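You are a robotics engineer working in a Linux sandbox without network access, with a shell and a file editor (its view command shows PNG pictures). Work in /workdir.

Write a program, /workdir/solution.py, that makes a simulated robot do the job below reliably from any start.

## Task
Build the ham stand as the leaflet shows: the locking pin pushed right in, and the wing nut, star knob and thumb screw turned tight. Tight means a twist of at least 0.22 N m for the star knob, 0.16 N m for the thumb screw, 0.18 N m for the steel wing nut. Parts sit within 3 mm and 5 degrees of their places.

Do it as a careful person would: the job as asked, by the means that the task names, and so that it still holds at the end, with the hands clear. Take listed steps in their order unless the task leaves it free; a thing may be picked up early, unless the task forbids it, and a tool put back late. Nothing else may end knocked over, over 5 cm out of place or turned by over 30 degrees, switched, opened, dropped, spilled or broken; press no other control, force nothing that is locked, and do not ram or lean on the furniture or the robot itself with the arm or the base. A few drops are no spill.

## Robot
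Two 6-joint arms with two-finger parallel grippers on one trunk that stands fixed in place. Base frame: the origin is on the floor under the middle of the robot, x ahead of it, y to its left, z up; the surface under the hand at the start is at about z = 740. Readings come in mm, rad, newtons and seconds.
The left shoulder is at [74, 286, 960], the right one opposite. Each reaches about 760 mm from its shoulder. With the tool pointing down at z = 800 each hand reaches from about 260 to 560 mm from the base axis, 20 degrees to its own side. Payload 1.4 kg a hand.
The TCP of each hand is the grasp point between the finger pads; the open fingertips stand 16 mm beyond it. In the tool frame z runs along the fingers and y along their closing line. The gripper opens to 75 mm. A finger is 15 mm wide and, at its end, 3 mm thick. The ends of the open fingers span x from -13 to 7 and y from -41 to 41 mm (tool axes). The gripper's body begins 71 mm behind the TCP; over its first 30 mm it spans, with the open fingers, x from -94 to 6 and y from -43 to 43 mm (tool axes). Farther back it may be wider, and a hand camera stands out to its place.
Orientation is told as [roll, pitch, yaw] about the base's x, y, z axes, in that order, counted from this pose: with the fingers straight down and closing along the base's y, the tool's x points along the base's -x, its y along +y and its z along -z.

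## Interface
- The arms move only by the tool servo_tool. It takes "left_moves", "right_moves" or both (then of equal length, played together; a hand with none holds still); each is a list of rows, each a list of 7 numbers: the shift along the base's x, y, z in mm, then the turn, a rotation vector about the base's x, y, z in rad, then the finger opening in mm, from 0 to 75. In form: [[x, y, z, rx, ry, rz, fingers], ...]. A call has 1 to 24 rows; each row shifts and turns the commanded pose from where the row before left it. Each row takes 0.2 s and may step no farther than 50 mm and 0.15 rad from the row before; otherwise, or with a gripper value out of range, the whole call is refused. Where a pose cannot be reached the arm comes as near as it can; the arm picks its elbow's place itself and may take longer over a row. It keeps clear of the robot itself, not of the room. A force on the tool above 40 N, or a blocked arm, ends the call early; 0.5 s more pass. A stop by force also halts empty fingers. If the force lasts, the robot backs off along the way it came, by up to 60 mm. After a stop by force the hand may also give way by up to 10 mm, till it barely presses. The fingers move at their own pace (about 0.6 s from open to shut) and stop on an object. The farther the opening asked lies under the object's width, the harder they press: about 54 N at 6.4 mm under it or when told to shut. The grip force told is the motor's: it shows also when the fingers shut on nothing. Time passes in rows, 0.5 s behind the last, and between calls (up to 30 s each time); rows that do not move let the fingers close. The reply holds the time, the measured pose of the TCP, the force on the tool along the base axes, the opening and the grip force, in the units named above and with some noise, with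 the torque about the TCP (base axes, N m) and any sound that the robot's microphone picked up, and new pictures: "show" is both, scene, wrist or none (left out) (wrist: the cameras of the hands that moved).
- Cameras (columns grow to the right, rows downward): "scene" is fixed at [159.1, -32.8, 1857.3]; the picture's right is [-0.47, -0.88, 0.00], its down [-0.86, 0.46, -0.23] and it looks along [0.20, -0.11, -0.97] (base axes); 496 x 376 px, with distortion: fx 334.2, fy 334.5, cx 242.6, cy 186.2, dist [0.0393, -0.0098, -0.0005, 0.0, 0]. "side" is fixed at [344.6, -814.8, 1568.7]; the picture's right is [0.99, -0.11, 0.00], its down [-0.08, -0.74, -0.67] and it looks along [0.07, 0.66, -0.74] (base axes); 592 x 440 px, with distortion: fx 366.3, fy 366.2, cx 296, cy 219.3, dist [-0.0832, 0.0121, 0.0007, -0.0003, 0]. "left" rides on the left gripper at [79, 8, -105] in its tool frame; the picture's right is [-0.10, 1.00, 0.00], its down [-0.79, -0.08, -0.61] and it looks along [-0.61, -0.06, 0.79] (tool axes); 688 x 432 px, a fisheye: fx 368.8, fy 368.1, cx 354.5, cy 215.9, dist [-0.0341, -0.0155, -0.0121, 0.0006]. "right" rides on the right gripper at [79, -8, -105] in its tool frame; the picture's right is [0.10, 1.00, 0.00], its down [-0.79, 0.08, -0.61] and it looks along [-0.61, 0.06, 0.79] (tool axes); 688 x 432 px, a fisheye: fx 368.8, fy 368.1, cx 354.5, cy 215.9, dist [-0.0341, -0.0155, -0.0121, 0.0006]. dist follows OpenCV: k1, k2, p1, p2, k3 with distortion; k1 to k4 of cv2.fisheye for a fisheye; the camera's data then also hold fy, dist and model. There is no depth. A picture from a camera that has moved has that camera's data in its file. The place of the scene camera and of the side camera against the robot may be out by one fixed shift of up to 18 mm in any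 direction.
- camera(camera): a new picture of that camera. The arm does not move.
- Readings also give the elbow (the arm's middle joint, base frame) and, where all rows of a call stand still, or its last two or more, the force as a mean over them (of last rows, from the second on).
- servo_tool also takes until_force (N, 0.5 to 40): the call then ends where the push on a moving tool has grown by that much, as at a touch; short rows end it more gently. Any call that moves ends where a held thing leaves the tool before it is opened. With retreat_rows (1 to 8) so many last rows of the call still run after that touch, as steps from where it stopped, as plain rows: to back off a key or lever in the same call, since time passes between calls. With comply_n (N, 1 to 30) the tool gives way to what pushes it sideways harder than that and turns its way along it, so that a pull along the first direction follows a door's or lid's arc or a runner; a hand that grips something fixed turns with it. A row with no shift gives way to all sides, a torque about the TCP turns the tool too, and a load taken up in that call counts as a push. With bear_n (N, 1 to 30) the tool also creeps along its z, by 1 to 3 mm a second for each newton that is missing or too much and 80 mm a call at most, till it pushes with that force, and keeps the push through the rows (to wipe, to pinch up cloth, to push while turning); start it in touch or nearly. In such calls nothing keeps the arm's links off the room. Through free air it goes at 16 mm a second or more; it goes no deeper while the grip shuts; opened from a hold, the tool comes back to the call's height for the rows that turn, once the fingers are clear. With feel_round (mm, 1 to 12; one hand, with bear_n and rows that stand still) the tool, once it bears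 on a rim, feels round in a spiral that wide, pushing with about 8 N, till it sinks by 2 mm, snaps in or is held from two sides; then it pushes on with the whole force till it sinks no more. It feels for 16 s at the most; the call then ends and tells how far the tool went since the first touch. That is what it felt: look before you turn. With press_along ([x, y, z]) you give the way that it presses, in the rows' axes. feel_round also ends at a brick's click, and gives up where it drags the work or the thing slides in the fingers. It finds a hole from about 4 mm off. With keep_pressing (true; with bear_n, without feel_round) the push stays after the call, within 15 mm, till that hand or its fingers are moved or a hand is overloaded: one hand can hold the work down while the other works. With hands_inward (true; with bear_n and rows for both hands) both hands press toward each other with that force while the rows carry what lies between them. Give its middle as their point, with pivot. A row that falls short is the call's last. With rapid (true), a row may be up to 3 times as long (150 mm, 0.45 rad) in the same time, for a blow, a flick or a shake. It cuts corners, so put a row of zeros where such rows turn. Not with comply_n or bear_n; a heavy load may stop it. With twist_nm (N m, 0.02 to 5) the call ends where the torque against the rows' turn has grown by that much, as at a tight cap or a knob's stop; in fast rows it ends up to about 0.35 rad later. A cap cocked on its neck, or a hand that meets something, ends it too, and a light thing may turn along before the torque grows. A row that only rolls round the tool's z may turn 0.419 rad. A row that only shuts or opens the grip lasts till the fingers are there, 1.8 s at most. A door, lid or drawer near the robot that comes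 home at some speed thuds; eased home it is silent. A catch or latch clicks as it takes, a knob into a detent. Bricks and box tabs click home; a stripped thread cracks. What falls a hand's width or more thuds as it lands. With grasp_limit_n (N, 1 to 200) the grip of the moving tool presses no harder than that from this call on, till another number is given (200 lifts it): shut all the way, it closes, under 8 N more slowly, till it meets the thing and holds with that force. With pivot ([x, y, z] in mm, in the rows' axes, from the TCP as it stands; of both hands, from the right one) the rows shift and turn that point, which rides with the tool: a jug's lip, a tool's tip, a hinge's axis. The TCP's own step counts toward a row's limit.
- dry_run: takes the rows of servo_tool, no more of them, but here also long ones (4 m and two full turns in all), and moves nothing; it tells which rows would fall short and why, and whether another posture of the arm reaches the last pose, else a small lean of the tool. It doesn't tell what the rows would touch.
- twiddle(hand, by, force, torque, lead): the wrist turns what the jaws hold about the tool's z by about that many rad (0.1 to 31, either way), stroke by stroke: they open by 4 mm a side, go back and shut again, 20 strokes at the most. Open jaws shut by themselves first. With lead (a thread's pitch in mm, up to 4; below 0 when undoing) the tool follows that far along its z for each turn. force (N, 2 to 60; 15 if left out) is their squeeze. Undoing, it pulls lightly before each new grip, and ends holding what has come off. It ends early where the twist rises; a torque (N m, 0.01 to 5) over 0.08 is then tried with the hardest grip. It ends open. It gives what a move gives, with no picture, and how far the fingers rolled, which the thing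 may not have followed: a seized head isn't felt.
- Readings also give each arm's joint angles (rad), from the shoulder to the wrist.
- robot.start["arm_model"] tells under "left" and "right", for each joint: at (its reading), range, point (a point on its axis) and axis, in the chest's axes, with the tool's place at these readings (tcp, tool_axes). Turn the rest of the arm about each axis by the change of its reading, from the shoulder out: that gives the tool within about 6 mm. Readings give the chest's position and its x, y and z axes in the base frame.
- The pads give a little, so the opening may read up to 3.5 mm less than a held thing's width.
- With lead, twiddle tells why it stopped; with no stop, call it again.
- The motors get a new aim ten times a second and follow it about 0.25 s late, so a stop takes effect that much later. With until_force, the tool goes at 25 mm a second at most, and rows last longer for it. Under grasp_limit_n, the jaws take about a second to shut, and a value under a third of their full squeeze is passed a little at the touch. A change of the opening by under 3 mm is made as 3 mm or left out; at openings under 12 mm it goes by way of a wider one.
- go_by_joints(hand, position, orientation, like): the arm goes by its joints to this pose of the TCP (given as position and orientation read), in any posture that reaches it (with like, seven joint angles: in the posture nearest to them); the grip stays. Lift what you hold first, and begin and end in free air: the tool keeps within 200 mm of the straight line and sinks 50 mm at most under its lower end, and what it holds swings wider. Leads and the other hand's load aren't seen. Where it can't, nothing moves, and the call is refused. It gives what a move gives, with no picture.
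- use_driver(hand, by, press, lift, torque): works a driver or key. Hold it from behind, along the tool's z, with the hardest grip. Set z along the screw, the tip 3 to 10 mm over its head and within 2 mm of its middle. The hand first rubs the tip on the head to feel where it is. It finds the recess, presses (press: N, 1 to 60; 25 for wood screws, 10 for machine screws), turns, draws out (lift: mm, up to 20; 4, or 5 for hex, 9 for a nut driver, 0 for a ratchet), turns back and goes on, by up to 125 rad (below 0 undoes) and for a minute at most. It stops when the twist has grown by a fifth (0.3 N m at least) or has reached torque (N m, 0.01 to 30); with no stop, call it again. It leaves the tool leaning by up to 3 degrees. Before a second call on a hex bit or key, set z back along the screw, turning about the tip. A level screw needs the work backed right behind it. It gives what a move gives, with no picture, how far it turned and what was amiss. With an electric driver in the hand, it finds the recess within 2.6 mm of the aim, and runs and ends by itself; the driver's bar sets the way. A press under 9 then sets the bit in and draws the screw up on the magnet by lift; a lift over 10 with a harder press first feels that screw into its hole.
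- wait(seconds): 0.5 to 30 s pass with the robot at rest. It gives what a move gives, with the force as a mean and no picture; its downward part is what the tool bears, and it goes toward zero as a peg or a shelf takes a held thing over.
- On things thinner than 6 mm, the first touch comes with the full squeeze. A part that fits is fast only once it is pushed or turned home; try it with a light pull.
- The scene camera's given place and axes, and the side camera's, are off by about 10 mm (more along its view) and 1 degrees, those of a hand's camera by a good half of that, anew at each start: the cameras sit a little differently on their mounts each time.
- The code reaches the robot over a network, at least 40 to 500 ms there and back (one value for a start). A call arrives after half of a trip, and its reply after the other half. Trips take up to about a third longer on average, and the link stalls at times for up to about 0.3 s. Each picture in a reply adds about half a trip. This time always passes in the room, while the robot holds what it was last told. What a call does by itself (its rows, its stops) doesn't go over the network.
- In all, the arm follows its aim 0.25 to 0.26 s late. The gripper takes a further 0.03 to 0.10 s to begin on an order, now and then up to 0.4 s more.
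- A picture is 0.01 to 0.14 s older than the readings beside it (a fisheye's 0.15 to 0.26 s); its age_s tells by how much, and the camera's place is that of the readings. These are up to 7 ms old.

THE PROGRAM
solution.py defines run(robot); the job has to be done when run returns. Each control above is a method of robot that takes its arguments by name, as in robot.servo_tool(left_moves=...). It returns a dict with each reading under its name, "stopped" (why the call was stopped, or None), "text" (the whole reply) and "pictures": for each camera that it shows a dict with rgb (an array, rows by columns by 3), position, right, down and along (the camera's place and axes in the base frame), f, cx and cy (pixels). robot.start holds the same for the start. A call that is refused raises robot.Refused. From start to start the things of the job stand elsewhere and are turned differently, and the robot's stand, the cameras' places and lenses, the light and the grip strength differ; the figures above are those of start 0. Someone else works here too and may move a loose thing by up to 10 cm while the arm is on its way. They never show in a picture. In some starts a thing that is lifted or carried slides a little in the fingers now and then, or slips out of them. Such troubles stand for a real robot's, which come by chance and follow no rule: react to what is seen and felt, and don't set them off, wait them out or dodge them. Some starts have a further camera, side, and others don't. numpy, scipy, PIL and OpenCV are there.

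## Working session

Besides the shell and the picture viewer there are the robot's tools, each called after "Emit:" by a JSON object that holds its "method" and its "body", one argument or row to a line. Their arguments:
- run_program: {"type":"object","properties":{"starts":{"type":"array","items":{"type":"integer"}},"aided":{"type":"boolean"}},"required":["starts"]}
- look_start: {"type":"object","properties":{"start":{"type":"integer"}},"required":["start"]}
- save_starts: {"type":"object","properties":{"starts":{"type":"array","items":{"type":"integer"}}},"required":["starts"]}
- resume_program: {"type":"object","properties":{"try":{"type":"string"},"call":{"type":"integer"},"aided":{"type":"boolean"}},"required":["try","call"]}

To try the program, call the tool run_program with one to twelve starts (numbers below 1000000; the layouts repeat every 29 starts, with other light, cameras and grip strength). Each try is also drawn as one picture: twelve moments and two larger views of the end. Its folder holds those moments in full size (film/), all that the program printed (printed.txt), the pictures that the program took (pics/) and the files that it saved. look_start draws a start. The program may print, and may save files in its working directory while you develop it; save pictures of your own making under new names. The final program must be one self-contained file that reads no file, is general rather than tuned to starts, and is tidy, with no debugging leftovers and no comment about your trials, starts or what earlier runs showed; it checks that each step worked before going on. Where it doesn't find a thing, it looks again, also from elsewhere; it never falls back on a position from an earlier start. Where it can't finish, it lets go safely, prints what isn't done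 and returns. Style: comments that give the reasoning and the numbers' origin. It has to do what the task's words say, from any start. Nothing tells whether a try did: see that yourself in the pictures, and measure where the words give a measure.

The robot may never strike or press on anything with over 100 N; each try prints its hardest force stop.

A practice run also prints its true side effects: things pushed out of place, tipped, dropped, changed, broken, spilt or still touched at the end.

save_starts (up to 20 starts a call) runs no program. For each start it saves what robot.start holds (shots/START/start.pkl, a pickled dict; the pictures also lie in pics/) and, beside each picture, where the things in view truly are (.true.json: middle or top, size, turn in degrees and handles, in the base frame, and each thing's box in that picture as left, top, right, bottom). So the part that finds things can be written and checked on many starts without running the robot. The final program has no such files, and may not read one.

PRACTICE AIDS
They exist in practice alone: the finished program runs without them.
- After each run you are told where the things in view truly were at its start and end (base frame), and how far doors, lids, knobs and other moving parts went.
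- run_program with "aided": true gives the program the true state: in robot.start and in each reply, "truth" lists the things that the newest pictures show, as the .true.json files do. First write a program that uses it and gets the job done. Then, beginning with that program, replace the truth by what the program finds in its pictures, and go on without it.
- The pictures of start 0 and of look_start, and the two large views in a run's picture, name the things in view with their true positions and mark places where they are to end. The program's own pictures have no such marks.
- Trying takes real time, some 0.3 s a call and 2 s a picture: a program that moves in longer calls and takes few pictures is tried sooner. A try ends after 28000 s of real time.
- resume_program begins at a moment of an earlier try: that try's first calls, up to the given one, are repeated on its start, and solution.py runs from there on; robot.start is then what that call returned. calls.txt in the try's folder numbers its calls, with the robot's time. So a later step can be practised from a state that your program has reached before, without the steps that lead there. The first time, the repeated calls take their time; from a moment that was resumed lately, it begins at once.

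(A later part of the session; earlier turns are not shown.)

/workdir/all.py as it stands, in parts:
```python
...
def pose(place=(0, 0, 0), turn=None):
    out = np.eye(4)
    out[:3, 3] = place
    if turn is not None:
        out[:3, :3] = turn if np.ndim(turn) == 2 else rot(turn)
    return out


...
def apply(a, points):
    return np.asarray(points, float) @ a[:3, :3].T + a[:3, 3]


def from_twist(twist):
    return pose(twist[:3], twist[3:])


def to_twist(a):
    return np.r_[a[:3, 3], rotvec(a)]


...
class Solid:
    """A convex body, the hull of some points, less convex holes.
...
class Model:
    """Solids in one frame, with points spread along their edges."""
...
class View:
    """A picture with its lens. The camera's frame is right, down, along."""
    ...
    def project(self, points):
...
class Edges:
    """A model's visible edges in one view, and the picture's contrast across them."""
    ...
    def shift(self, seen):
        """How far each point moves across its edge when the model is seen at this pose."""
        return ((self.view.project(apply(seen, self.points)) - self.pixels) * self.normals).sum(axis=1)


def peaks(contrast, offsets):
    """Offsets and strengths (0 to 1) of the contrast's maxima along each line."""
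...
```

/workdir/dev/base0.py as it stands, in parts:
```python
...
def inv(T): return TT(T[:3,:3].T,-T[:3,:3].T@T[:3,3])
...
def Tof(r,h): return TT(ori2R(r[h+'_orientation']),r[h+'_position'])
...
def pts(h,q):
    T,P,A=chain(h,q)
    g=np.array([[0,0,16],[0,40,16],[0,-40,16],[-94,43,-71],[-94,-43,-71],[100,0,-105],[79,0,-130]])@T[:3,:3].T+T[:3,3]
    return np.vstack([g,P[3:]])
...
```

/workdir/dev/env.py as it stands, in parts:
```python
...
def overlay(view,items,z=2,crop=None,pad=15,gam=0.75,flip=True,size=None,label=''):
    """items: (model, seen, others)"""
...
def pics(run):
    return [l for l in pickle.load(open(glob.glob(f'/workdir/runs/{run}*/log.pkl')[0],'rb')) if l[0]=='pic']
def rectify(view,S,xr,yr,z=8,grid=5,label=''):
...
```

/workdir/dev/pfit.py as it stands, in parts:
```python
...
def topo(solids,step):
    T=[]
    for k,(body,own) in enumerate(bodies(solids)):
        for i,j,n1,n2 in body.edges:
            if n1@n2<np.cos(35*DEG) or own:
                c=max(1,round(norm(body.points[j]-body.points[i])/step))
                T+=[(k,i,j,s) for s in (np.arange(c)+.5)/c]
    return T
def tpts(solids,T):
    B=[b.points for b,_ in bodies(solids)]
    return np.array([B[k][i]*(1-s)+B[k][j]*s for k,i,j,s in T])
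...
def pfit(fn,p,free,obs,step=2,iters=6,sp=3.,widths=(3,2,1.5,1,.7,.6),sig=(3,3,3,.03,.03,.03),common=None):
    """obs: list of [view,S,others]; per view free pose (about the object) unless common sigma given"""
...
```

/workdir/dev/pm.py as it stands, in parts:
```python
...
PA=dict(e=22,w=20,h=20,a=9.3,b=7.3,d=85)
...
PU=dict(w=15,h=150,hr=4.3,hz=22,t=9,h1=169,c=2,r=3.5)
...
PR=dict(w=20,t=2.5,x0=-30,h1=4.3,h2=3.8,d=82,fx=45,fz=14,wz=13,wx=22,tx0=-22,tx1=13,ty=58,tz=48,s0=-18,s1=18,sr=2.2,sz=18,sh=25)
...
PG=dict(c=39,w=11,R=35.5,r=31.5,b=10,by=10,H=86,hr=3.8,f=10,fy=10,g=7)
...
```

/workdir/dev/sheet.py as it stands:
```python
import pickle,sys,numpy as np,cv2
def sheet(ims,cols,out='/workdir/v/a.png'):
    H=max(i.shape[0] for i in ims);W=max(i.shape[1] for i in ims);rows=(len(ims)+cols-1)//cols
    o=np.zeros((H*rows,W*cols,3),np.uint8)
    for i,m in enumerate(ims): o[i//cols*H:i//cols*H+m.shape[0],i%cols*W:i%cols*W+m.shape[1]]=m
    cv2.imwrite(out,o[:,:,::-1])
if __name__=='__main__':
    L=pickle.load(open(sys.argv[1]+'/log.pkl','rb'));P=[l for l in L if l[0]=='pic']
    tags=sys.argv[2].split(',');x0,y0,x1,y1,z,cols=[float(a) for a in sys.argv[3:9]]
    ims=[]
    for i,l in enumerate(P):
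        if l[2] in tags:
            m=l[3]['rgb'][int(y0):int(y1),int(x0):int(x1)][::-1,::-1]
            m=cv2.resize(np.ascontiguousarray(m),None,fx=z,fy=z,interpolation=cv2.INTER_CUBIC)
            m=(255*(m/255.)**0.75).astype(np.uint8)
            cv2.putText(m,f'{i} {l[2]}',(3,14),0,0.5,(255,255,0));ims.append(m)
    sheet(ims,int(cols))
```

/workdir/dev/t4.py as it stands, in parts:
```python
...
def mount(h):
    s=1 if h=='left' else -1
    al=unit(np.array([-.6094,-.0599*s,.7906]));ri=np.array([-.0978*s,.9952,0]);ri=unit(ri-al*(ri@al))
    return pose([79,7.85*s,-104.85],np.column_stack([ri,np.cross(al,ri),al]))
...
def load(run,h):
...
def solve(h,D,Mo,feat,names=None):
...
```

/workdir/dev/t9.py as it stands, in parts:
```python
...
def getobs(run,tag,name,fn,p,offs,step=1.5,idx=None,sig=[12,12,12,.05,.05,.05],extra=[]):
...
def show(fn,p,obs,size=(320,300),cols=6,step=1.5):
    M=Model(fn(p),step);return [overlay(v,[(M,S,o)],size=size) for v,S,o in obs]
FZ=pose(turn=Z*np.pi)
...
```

View /workdir/v/a.png

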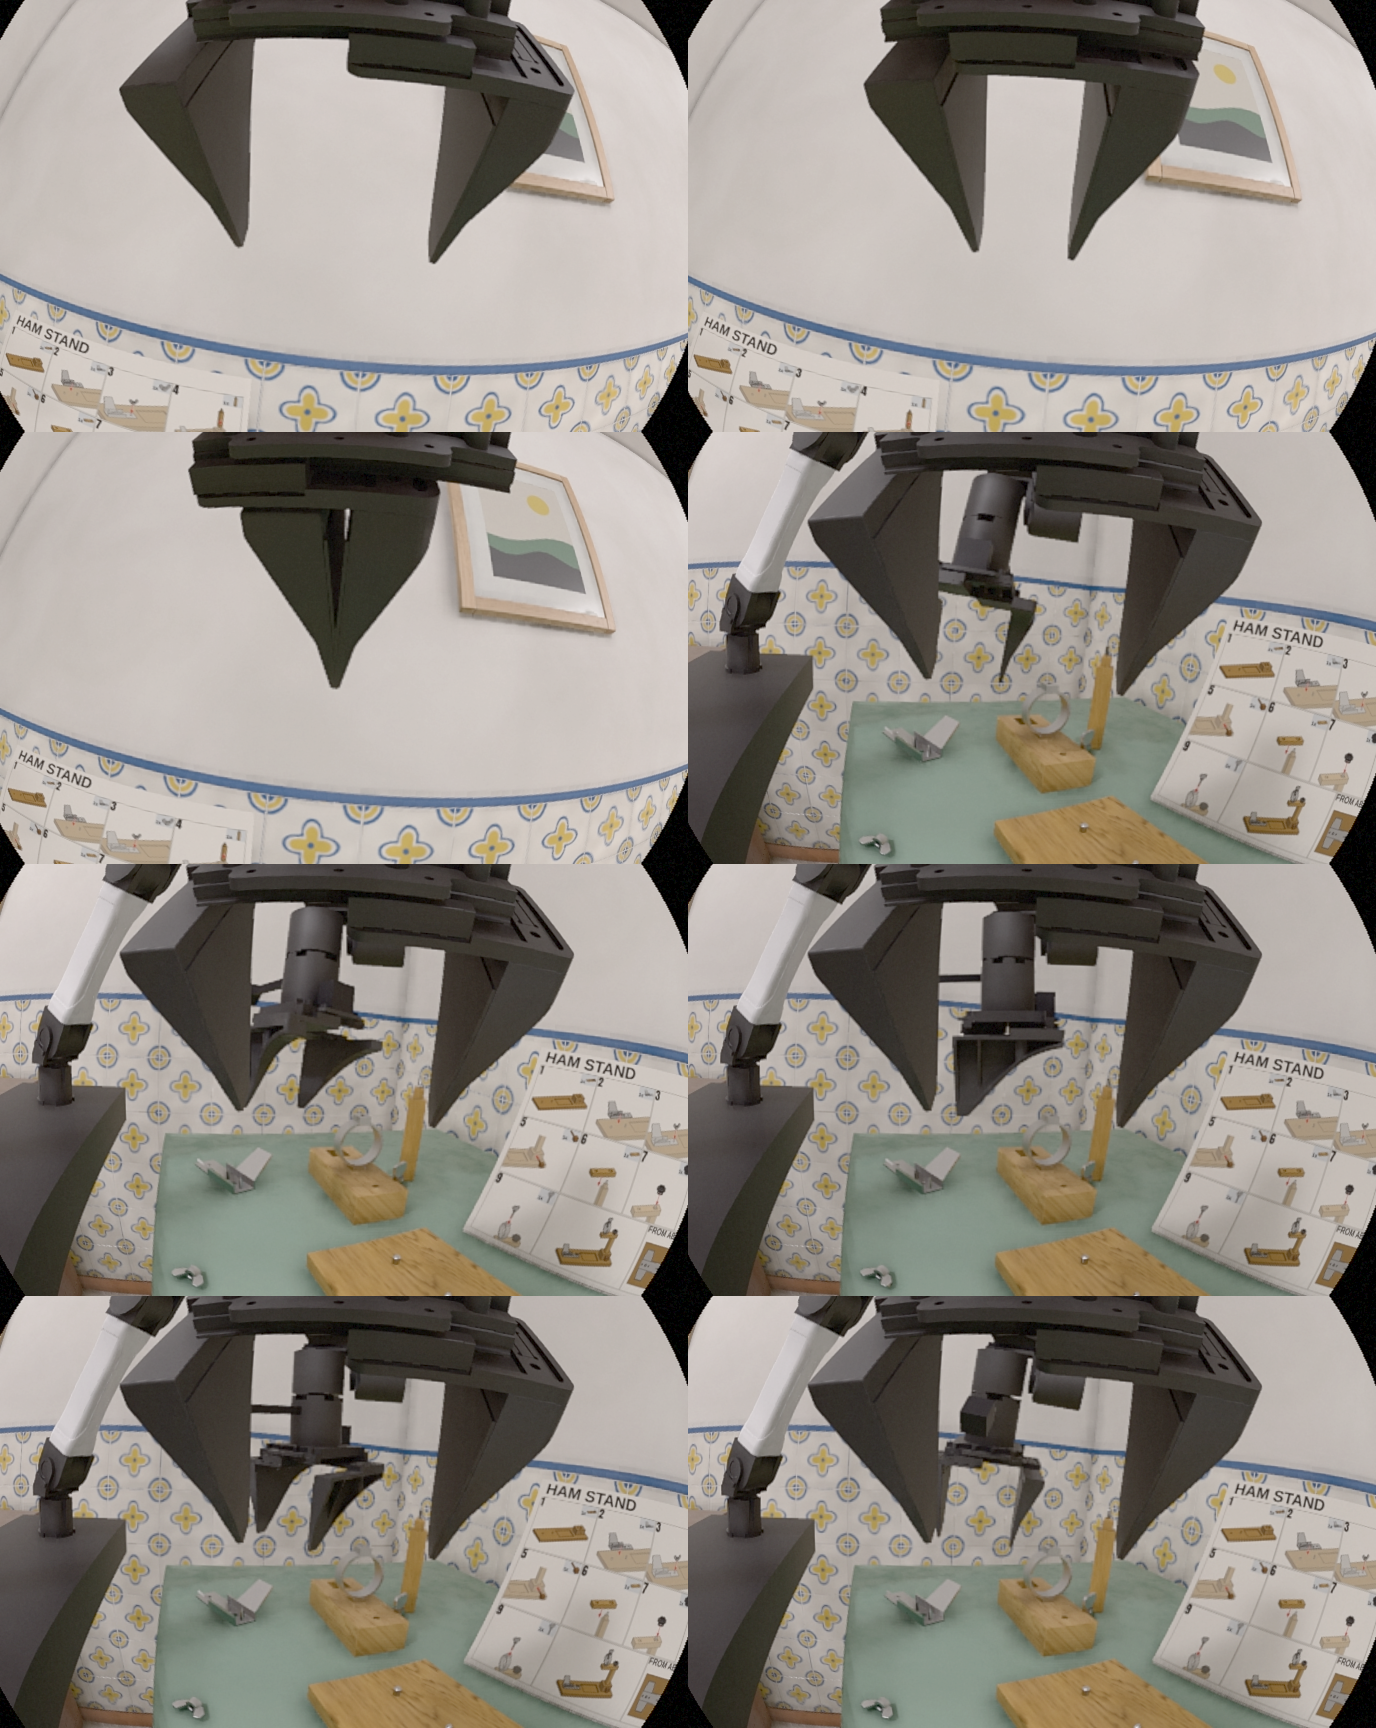

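```bash
cd /workdir/dev; cat > f1.py <<'E'
from env import *
import base0
P=pics('008')
out=[]
for i in (92,):
    l=P[i];v=View(l[3]);T=base0.Tof(l[-1],'left')
    print(T,l[-1]['left_opening'],v.told)
    # plane y=const of left tool: frame with x=tool x, y=-tool z
    for y0 in (-39,39):
        F=T@pose([0,y0,0],np.column_stack([X,-Z,Y]))
        print(apply(inv(T),v.told[:3,3]))
        out.append(rectify(v,inv(v.told)@F,(-130,130),(-50,260),z=2.6,grid=10,label=y0))
sheet(out,2)
E
python f1.py
```

```text
[[ -0.919   0.363   0.154 383.7  ]
 [  0.356   0.932  -0.067 110.6  ]
 [ -0.168  -0.007  -0.986 923.4  ]
 [  0.      0.      0.      1.   ]] 75.0 [[  -0.923   -0.023    0.385  286.4  ]
 [   0.378    0.145    0.915 -251.5  ]
 [  -0.077    0.989   -0.125  998.2  ]
 [   0.       0.       0.       1.   ]]
[ -52.234 -373.241  -64.357]
[ -52.234 -373.241  -64.357]
```

View /workdir/v/a.png

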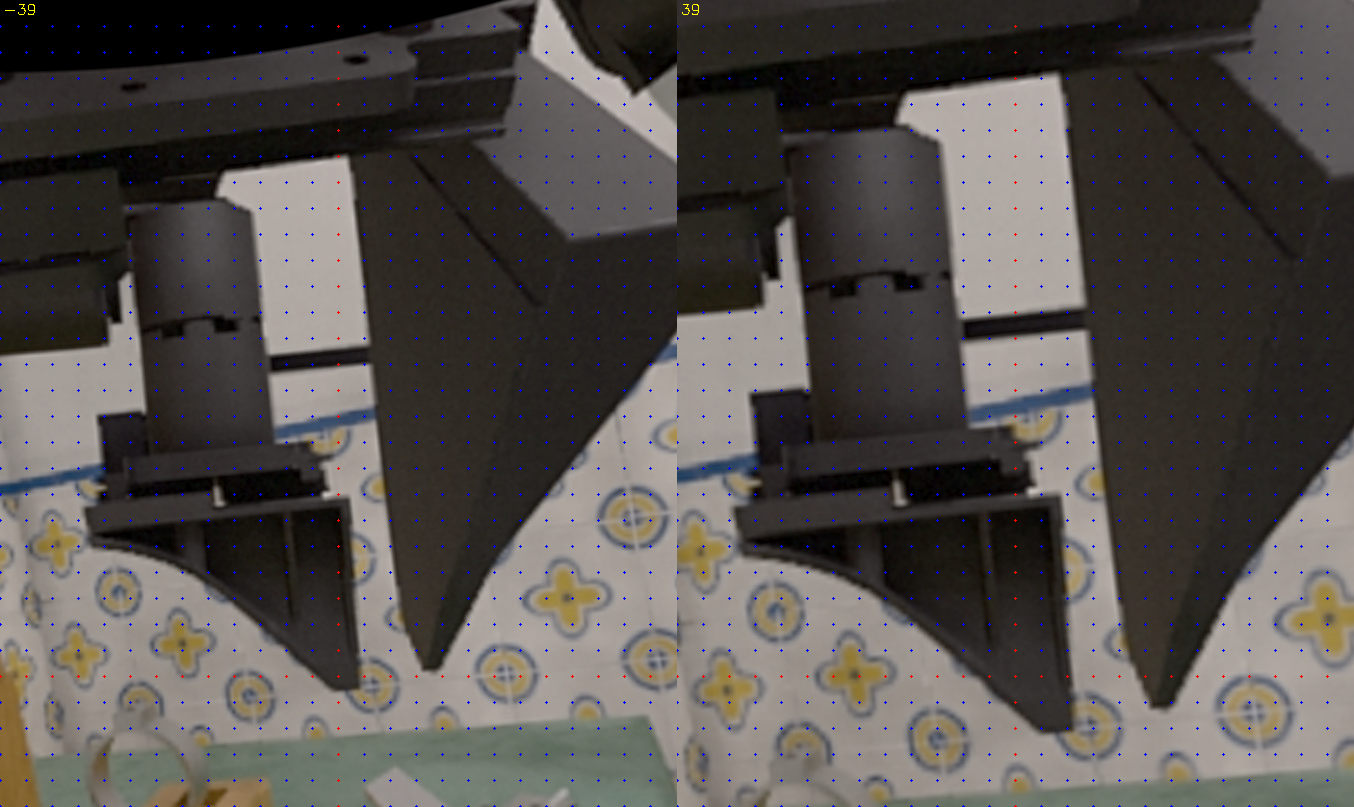

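```bash
cd /workdir/dev; cat > f2.py <<'E'
from env import *
import base0,t4
P=pics('008')
out=[]
I=np.eye(6);dg=np.diag
MM={}
for h,i0 in(('right',80),('left',85)):
    D,Mo=t4.load('008',h)
    x,sd=t4.solve(h,D,Mo,lambda o:np.hstack([I,dg(o['g']),dg(o['dir']),dg(np.tanh(o['g']/.1))]))
    print(x[6:12],sd[6:12],x[12:18],[P[i0+k][-1][h+'_opening'] for k in range(5)])
    M=Mo@from_twist(x[6:12]);MM[h]=M
    for i in (i0,i0+4):
        v=View(P[i][3])
        F=pose([7,0,0],np.column_stack([-Y,-Z,X]))
        out.append(rectify(v,inv(M)@F,(-80,80) if i==i0 else (-40,40),(-30,90),z=4,grid=10,label=h))
    v=View(P[i0][3])
    F=pose([0,37.5*(1 if h=='right' else -1),0],np.column_stack([X,-Z,Y]))
    out.append(rectify(v,inv(M)@F,(-100,30),(-30,90),z=4,grid=10,label=h))
pickle.dump(MM,open('mount008.pkl','wb'))
H=[np.hstack(out[:3]),np.hstack(out[3:])]
sheet(H,1)
E
python f2.py
```

```text
right 40 told mount [-0.099 -0.401  0.39   0.    -0.002  0.002] [0.458 0.386 0.298 0.002 0.002 0.002]
 chi 8.52 mad [1.13  1.003 0.867 4.142 4.444 3.704]
[ 2.191  0.786 -6.198 -0.01  -0.001 -0.005] [2.256 0.205 0.185 0.    0.011 0.014] [ 0.006 -0.003  0.014  0.     0.023 -0.011] [75.0, 55.0, 35.0, 15.0, 0.0]
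left 35 told mount [ 0.055  0.253 -0.072  0.    -0.001  0.001] [0.663 0.495 0.422 0.001 0.002 0.002]
 chi 10.61 mad [2.455 1.815 1.158 5.482 5.828 3.718]
[ 2.569  3.708 -4.033 -0.005  0.013 -0.002] [2.193 0.205 0.217 0.    0.011 0.014] [-0.036  0.005  0.008  0.054 -0.035  0.049] [75.0, 55.0, 35.0, 15.0, 0.0]
```

View /workdir/v/a.png

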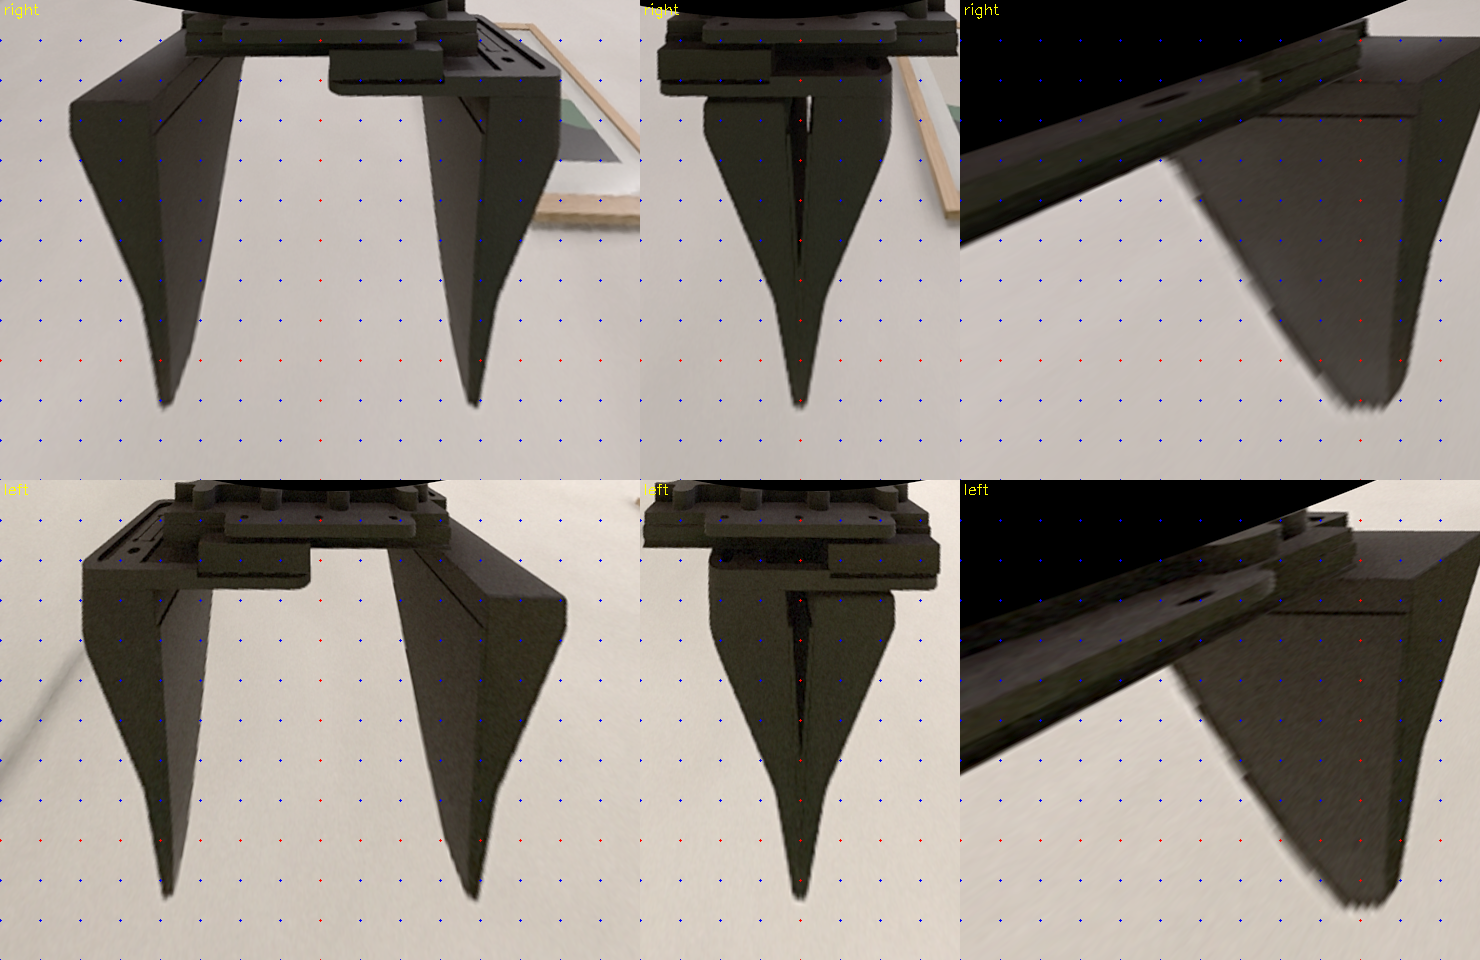

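```bash
cd /workdir/dev; cat > f3.py <<'E'
from pfit import *
import t4
def finger(p,op):
    S=[]
    for s in(-1,1):
        def lev(z,xb,xf,t):
            yi=op/2+p['y0']+p['k']*(16-z)/70
            return box((xb,xf),(s*yi,s*(yi+t)),(z,))
        A=lev(16,p['xb0'],p['xf0'],p['t0']);A2=lev(p['za'],p['xba'],7,p['ta'])
        B=lev(p['z1'],p['xb1'],7,p['t1']);C=lev(p['z2'],p['xb2'],7,p['t2']);D=lev(p['z3'],p['xb2'],7,p['t2'])
        S+=[Solid(np.vstack([A,A2,B])),Solid(np.vstack([B,C,D]))]
    return S
PF=dict(y0=0.,k=3.,xb0=-4.,xf0=5.,t0=1.8,za=8.,xba=-11.,ta=3.,z1=-13.,xb1=-29.,t1=5.5,z2=-54.,xb2=-66.,t2=19.,z3=-63.)
class Base:
    def __init__(s,v):s.v=v
    def hides(s,eye,pts,grow): return s.v.project(pts)[:,1]>335
if __name__=='__main__':
    P=pics('008');MM=pickle.load(open('mount008.pkl','rb'))
    out=[]
    for h,i0 in(('right',80),('left',85)):
        Ms=[Model(finger(PF,o),2) for o in(75,55,35,15,0)];V=[View(P[i0+k][3]) for k in range(5)]
        S=inv(t4.mount(h))
        f=Fit(lambda x:[(v,M,S@from_twist(x),[(Base(v),np.eye(4),0)]) for v,M in zip(V,Ms)],[4,4,4,.015,.015,.015])
        print(h,f.state,np.sqrt(np.diag(f.covariance)),f.support, to_twist(t4.mount(h)@inv(MM[h])))
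        out+=[overlay(v,[(M,S@from_twist(f.state),[])],size=(700,420)) for v,M in list(zip(V,Ms))[::2]]
    sheet(out,2)
E
python f3.py
```

```text
right [-3.953 -1.116  7.324 -0.004 -0.027 -0.001] [0.069 0.031 0.112 0.001 0.002 0.001] 0.44822787116769963 [-2.382 -1.506  5.597 -0.003  0.01   0.001]
left [-0.47  -4.47  11.541  0.011 -0.023  0.012] [0.057 0.029 0.074 0.001 0.001 0.001] 0.4464047438796866 [ 1.555 -4.112  5.989  0.008  0.005  0.008]
```

View /workdir/v/a.png

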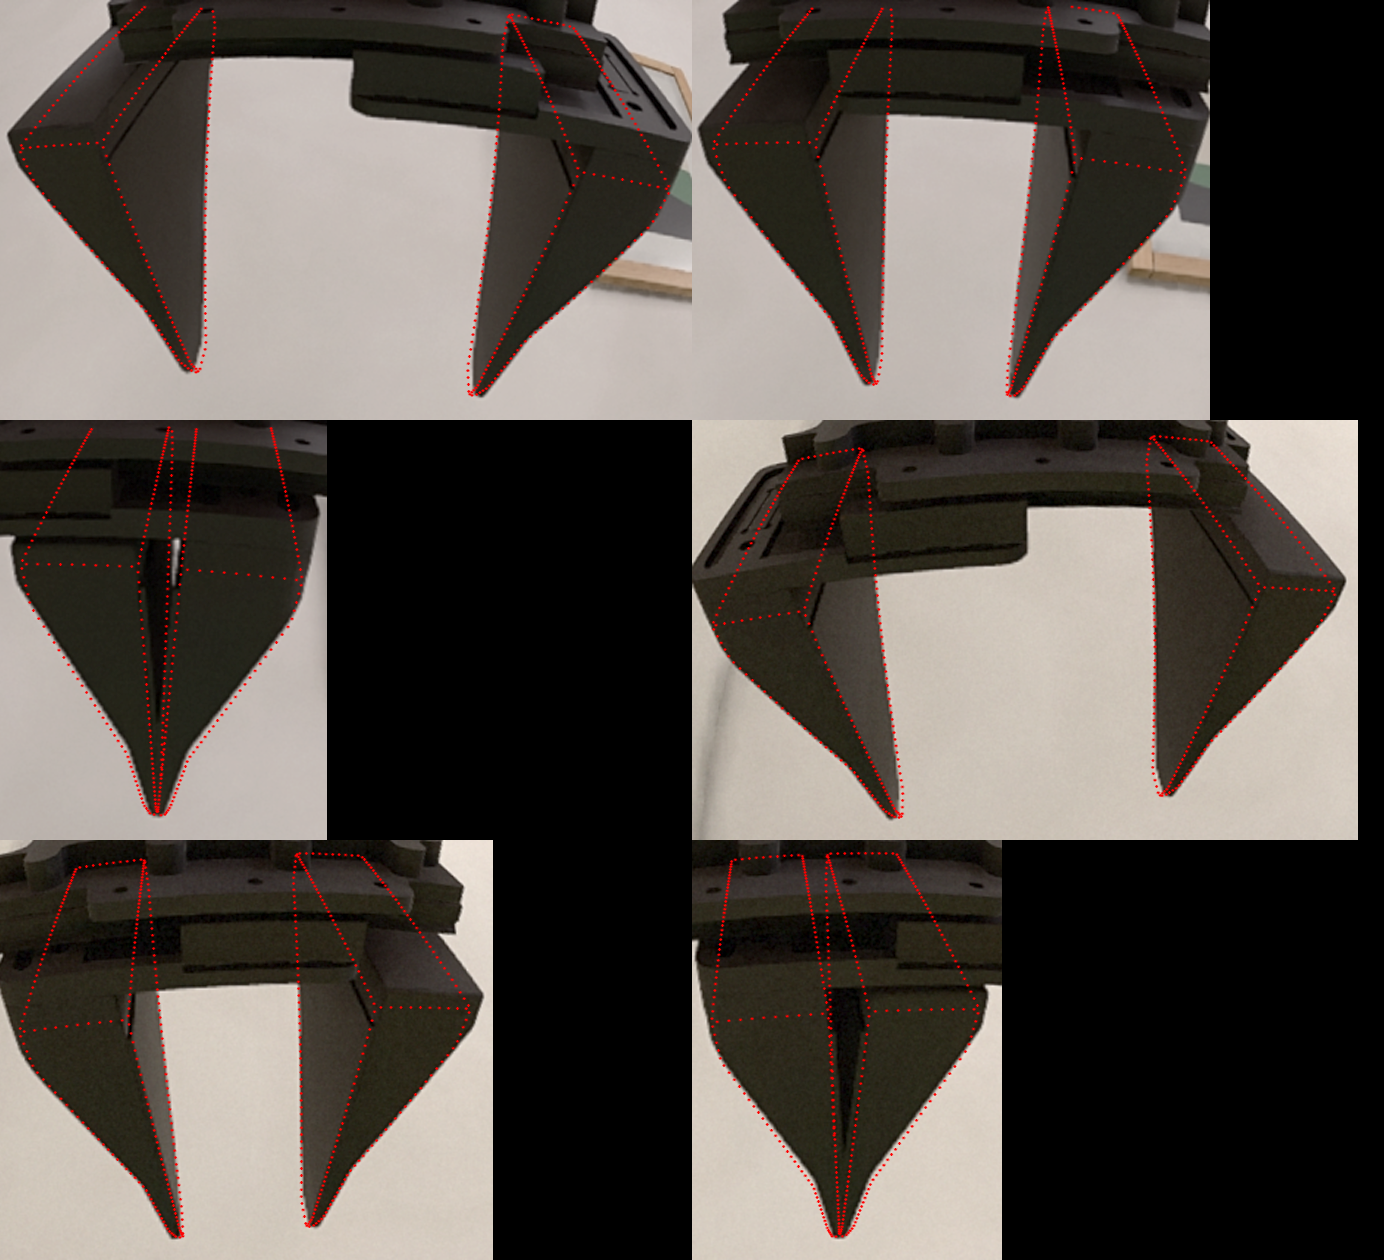

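```bash
cd /workdir/dev; cat > f4.py <<'E'
from f3 import *
def fing(p):
    def lev(z,xb,xf,t):
        yi=p['y0']+p['k']*(16-z)/70
        return box((xb,xf),(yi,yi+t),(z,))
    A=lev(p['zt'],p['xb0'],p['xf0'],p['t0']);A2=lev(p['za'],p['xba'],p['xf'],p['ta'])
    B=lev(p['z1'],p['xb1'],p['xf'],p['t1']);C=lev(p['z2'],p['xb2'],p['xf2'],p['t2'])
    return [Solid(np.vstack([A,A2,B]),smooth=True),Solid(np.vstack([B,C]),smooth=True)]
PF=dict(y0=0.,k=3.,zt=16.,xb0=-4.,xf0=5.,xf=7.,xf2=7.,t0=1.8,za=8.,xba=-11.,ta=3.,z1=-13.,xb1=-29.,t1=5.,z2=-53.,xb2=-66.,t2=19.)
class Top:
    def __init__(s,z):s.z=z
    def hides(s,eye,pts,grow): return (pts[:,2]<s.z)|((pts[:,0]<-5)&(pts[:,2]<-30))
MIR=np.diag([1,-1,1,1.])
P=pics('008');G=[]
for h,i0 in(('right',80),('left',85)):
    G.append([h,inv(t4.mount(h))@pose([-2,-1 if h=='right' else -4,6]),[(View(P[i0+k][3]),o) for k,o in enumerate((75,55,35,15,0))],np.zeros(6)])
for s in range(1,30):
    st=pickle.load(open(f'../shots/{s}/start.pkl','rb'))
    for h in('left','right'): G.append([h,inv(t4.mount(h)),[(View(st['pictures'][h]),75)],np.zeros(6)])
sig=np.array([3,3,3,.012,.012,.012])
def items(g,S,M):
    out=[]
    for v,o in g[2]:
        A=[pose([0,o/2,0]),MIR@pose([0,o/2,0])]
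        for k in(0,1): out.append((v,M,S@A[k],[(Top(-48),S@A[k],0),(M,S@A[1-k],0)]))
    return out
M=Model(fing(PF),2)
for g in G:
    Mo=t4.mount(g[0])
    f=Fit(lambda x:items(g,from_twist(x)@inv(Mo),M),sig*1.3);g[3]=f.state
p=dict(PF);free=list(p);n=len(free)
for it,w in enumerate((3,2,2,1.5,1,.8,.7,.6,.6)):
    so=fing(p);M=Model(so,2);T=topo(so,2)
    D=[(tpts(fing({**p,k:p[k]+.001}),T)-M.points)/.001 for k in free]
    Js=[];pk=[];W=[];N=n+6*len(G);x0=np.r_[[(p[k]-PF[k])/3 for k in free],np.concatenate([g[3]/sig for g in G])]
    for a,g in enumerate(G):
        Mi=inv(t4.mount(g[0]));S=from_twist(g[3])@Mi
        nud=[items(g,from_twist(g[3]+.01*sig*e)@Mi,M) for e in np.eye(6)]
        for b,it_ in enumerate(items(g,S,M)):
            e=Edges(*it_,int(3*w+2));J=np.zeros((len(e.index),N));v=it_[0]
            for k in range(n): J[:,k]=((v.project(apply(it_[2],e.points+.01*D[k][e.index]))-e.pixels)*e.normals).sum(1)/.01*3
            for k in range(6): J[:,n+6*a+k]=e.shift(nud[k][b][2])/.01
            Js.append(J);pk.append(peaks(e.contrast,e.offsets));W.append(e.weight)
    J=np.vstack(Js);pl=np.vstack([a for a,b in pk]);st=np.vstack([b for a,b in pk]);W=np.concatenate(W);x=np.zeros(N)
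    for _ in range(5):
        miss=pl-(J@x)[:,None];ch=st*np.exp(-.5*(miss/w)**2);tot=ch.sum(1);miss=(ch*miss).sum(1)/(tot+1e-9)
        tr=W*tot**2/(tot+.1)/np.maximum(tot,.5);H=J.T@(J*tr[:,None])+np.eye(N);x+=np.linalg.solve(H,J.T@(tr*miss)-x-x0)
    for k in range(n):p[free[k]]+=x[k]*3
    for a,g in enumerate(G): g[3]=g[3]+x[n+6*a:n+6*a+6]*sig
    sd=np.sqrt(np.diag(np.linalg.inv(H)))[:n]*3
    print('support',round((W@ch.max(1))/W.sum(),3),'rms',round(np.sqrt(tr@miss**2/tr.sum()),3))
print(', '.join(f'{k}={p[k]:.2f}({s:.2f})' for k,s in zip(free,sd)))
A=np.array([g[3] for g in G]);print(A[:2],A.mean(0),A.std(0),A[2::2].mean(0),A[3::2].mean(0),sep='\n')
MM=pickle.load(open('mount008.pkl','rb'))
for h in('right','left'):print(to_twist(inv(MM[h])@t4.mount(h)))
print(np.sqrt(np.diag(np.linalg.inv(H)))[n:n+24].reshape(-1,6)*sig)
out=[]
for g in G[:6]:
    I=items(g,from_twist(g[3])@inv(t4.mount(g[0])),M)
    out.append(overlay(I[0][0],[i[1:] for i in I[:2]],size=(750,420)))
sheet(out,2)
E
time python f4.py
```

```text
support 0.947 rms 0.486
support 0.945 rms 0.373
support 0.946 rms 0.367
support 0.937 rms 0.338
support 0.918 rms 0.285
support 0.905 rms 0.248
support 0.898 rms 0.227
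support 0.885 rms 0.217
support 0.885 rms 0.216
y0=-0.15(0.07), k=3.07(0.13), zt=14.80(0.43), xb0=-4.22(0.44), xf0=6.25(0.42), xf=5.90(0.41), xf2=6.41(0.44), t0=2.53(0.06), za=3.23(0.69), xba=-17.48(0.67), ta=4.41(0.13), z1=-11.38(0.44), xb1=-29.83(0.44), t1=6.37(0.09), z2=-53.41(2.26), xb2=-64.41(1.88), t2=21.50(0.85)
[[-1.66   0.039  3.504  0.001  0.002  0.001]
 [-2.516 -4.793  5.531  0.002 -0.014  0.005]]
[-0.259  0.135 -0.003 -0.001 -0.005  0.001]
[2.662 3.391 6.905 0.005 0.006 0.006]
[-0.295 -0.333 -0.722  0.001 -0.006  0.002]
[-0.098  0.777  0.404 -0.002 -0.004 -0.001]
[-2.084 -0.451  5.806  0.009  0.003  0.003]
[-2.669 -3.987  4.052  0.004 -0.012  0.001]
[[0.199 0.446 0.407 0.003 0.001 0.001]
 [0.21  0.438 0.41  0.003 0.001 0.001]
 [0.806 0.549 0.45  0.004 0.005 0.002]
 [0.8   0.517 0.425 0.003 0.005 0.002]]
real	0m14.071s
user	0m18.956s
sys	0m2.718s
```

View /workdir/v/a.png

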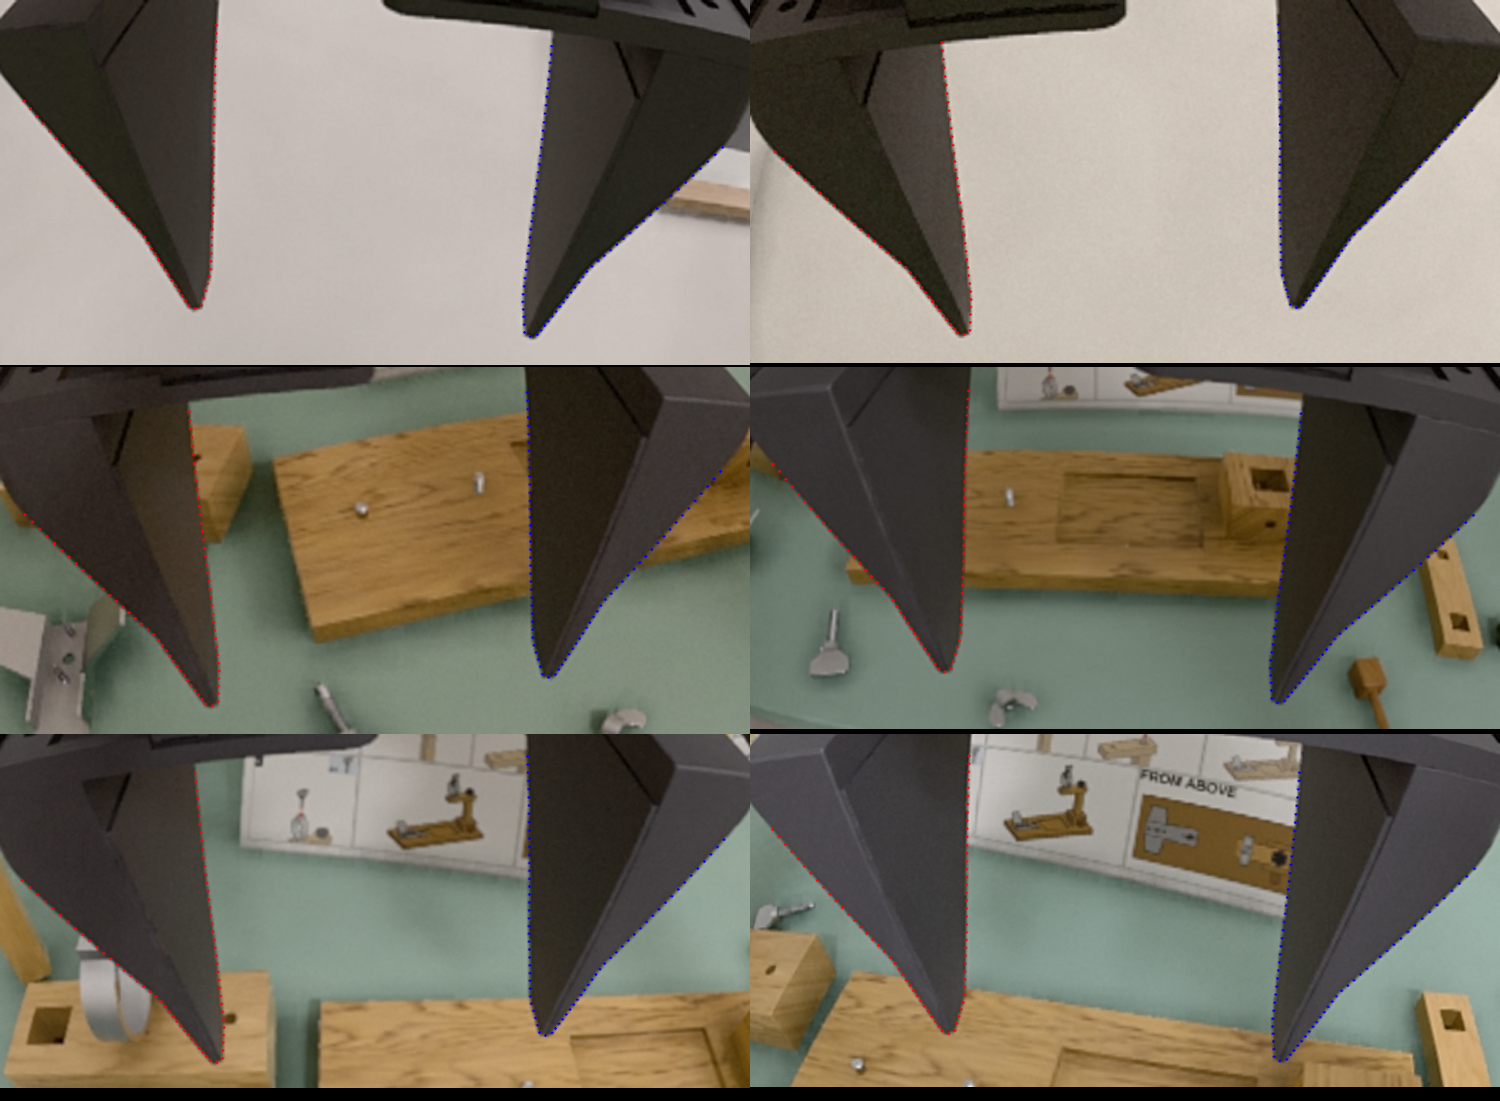

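```bash
cd /workdir/dev; cat > t11.py <<'E'
from t9 import *
O=pickle.load(open('obs.pkl','rb'))
PA.update(e=25,d=80,a=9.2,b=6.2)
O['arm']=getobs('007','arm','arm',arm,PA,[pose([40,0,-10]),FZ@pose([40,0,-10])])
PG.update(R=35.5,r=31.5,b=11,by=10.4,f=11,fy=11,g=6)
O['ring']=getobs('007','ring','ring',ring,PG,[pose([0,0,-33])],idx=[33,34,35,36,37])
PR.update(fx=50,fz=15.2,wz=14.7,wx=22.3,tx1=14.2,h1=4.2,h2=3.5,sr=2,sh=22,sz=15)
PU.update(h1=169.5,r=3.8,hr=4.4,hz=20)
A=(('arm',arm,PA,None),('ring',ring,PG,[k for k in PG if k not in('g','c')]),('rest',rest,PR,None),('upright',upright,PU,None))
for n,fn,p,free in A:
    print();print(n,end=' ');p.update(pfit(fn,p,free or list(p),O[n],1.5,sp=1.,iters=6,widths=(1.5,1.2,1,.8,.7,.6)))
sheet(show(arm,PA,O['arm'][:3],(500,400),step=3)+show(ring,PG,O['ring'][:3],(500,400),step=3)+show(rest,PR,O['rest'][3:6],(500,400),step=3)+show(upright,PU,O['upright'][:3],(500,400),step=3),3)
pickle.dump(O,open('obs.pkl','wb'))
E
time python t11.py
```

```text
21 0.82; 22 0.65; 23 0.85; 24 0.84; 25 0.79; 33 0.63; 34 0.55; 35 0.52; 36 0.56; 37 0.54; 
arm support 0.822 rms 0.242 e=25.11(0.15), w=19.98(0.07), h=19.11(0.19), a=8.95(0.09), b=6.06(0.10), d=80.07(0.20)

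ring support 0.582 rms 0.366 w=10.79(0.06), R=34.04(0.13), r=30.39(0.13), b=10.29(0.10), by=9.19(0.14), H=85.52(0.23), hr=3.67(0.17), f=10.43(0.20), fy=10.18(0.28)

rest support 0.574 rms 0.374 w=20.18(0.04), t=3.18(0.04), x0=-29.94(0.16), h1=4.04(0.12), h2=3.11(0.11), d=82.11(0.22), fx=51.57(0.21), fz=15.85(0.12), wz=15.04(0.15), wx=22.15(0.19), tx0=-22.08(0.23), tx1=14.00(0.22), ty=58.29(0.10), tz=48.21(0.16), s0=-18.15(0.22), s1=17.13(0.22), sr=2.36(0.09), sz=16.78(0.71), sh=23.01(0.47)

upright support 0.687 rms 0.359 w=15.31(0.08), h=149.42(0.24), hr=4.52(0.37), hz=16.59(0.58), t=9.20(0.08), h1=169.36(0.20), c=3.39(0.16), r=3.84(0.09)
real	0m24.409s
user	0m28.367s
sys	0m9.087s
```

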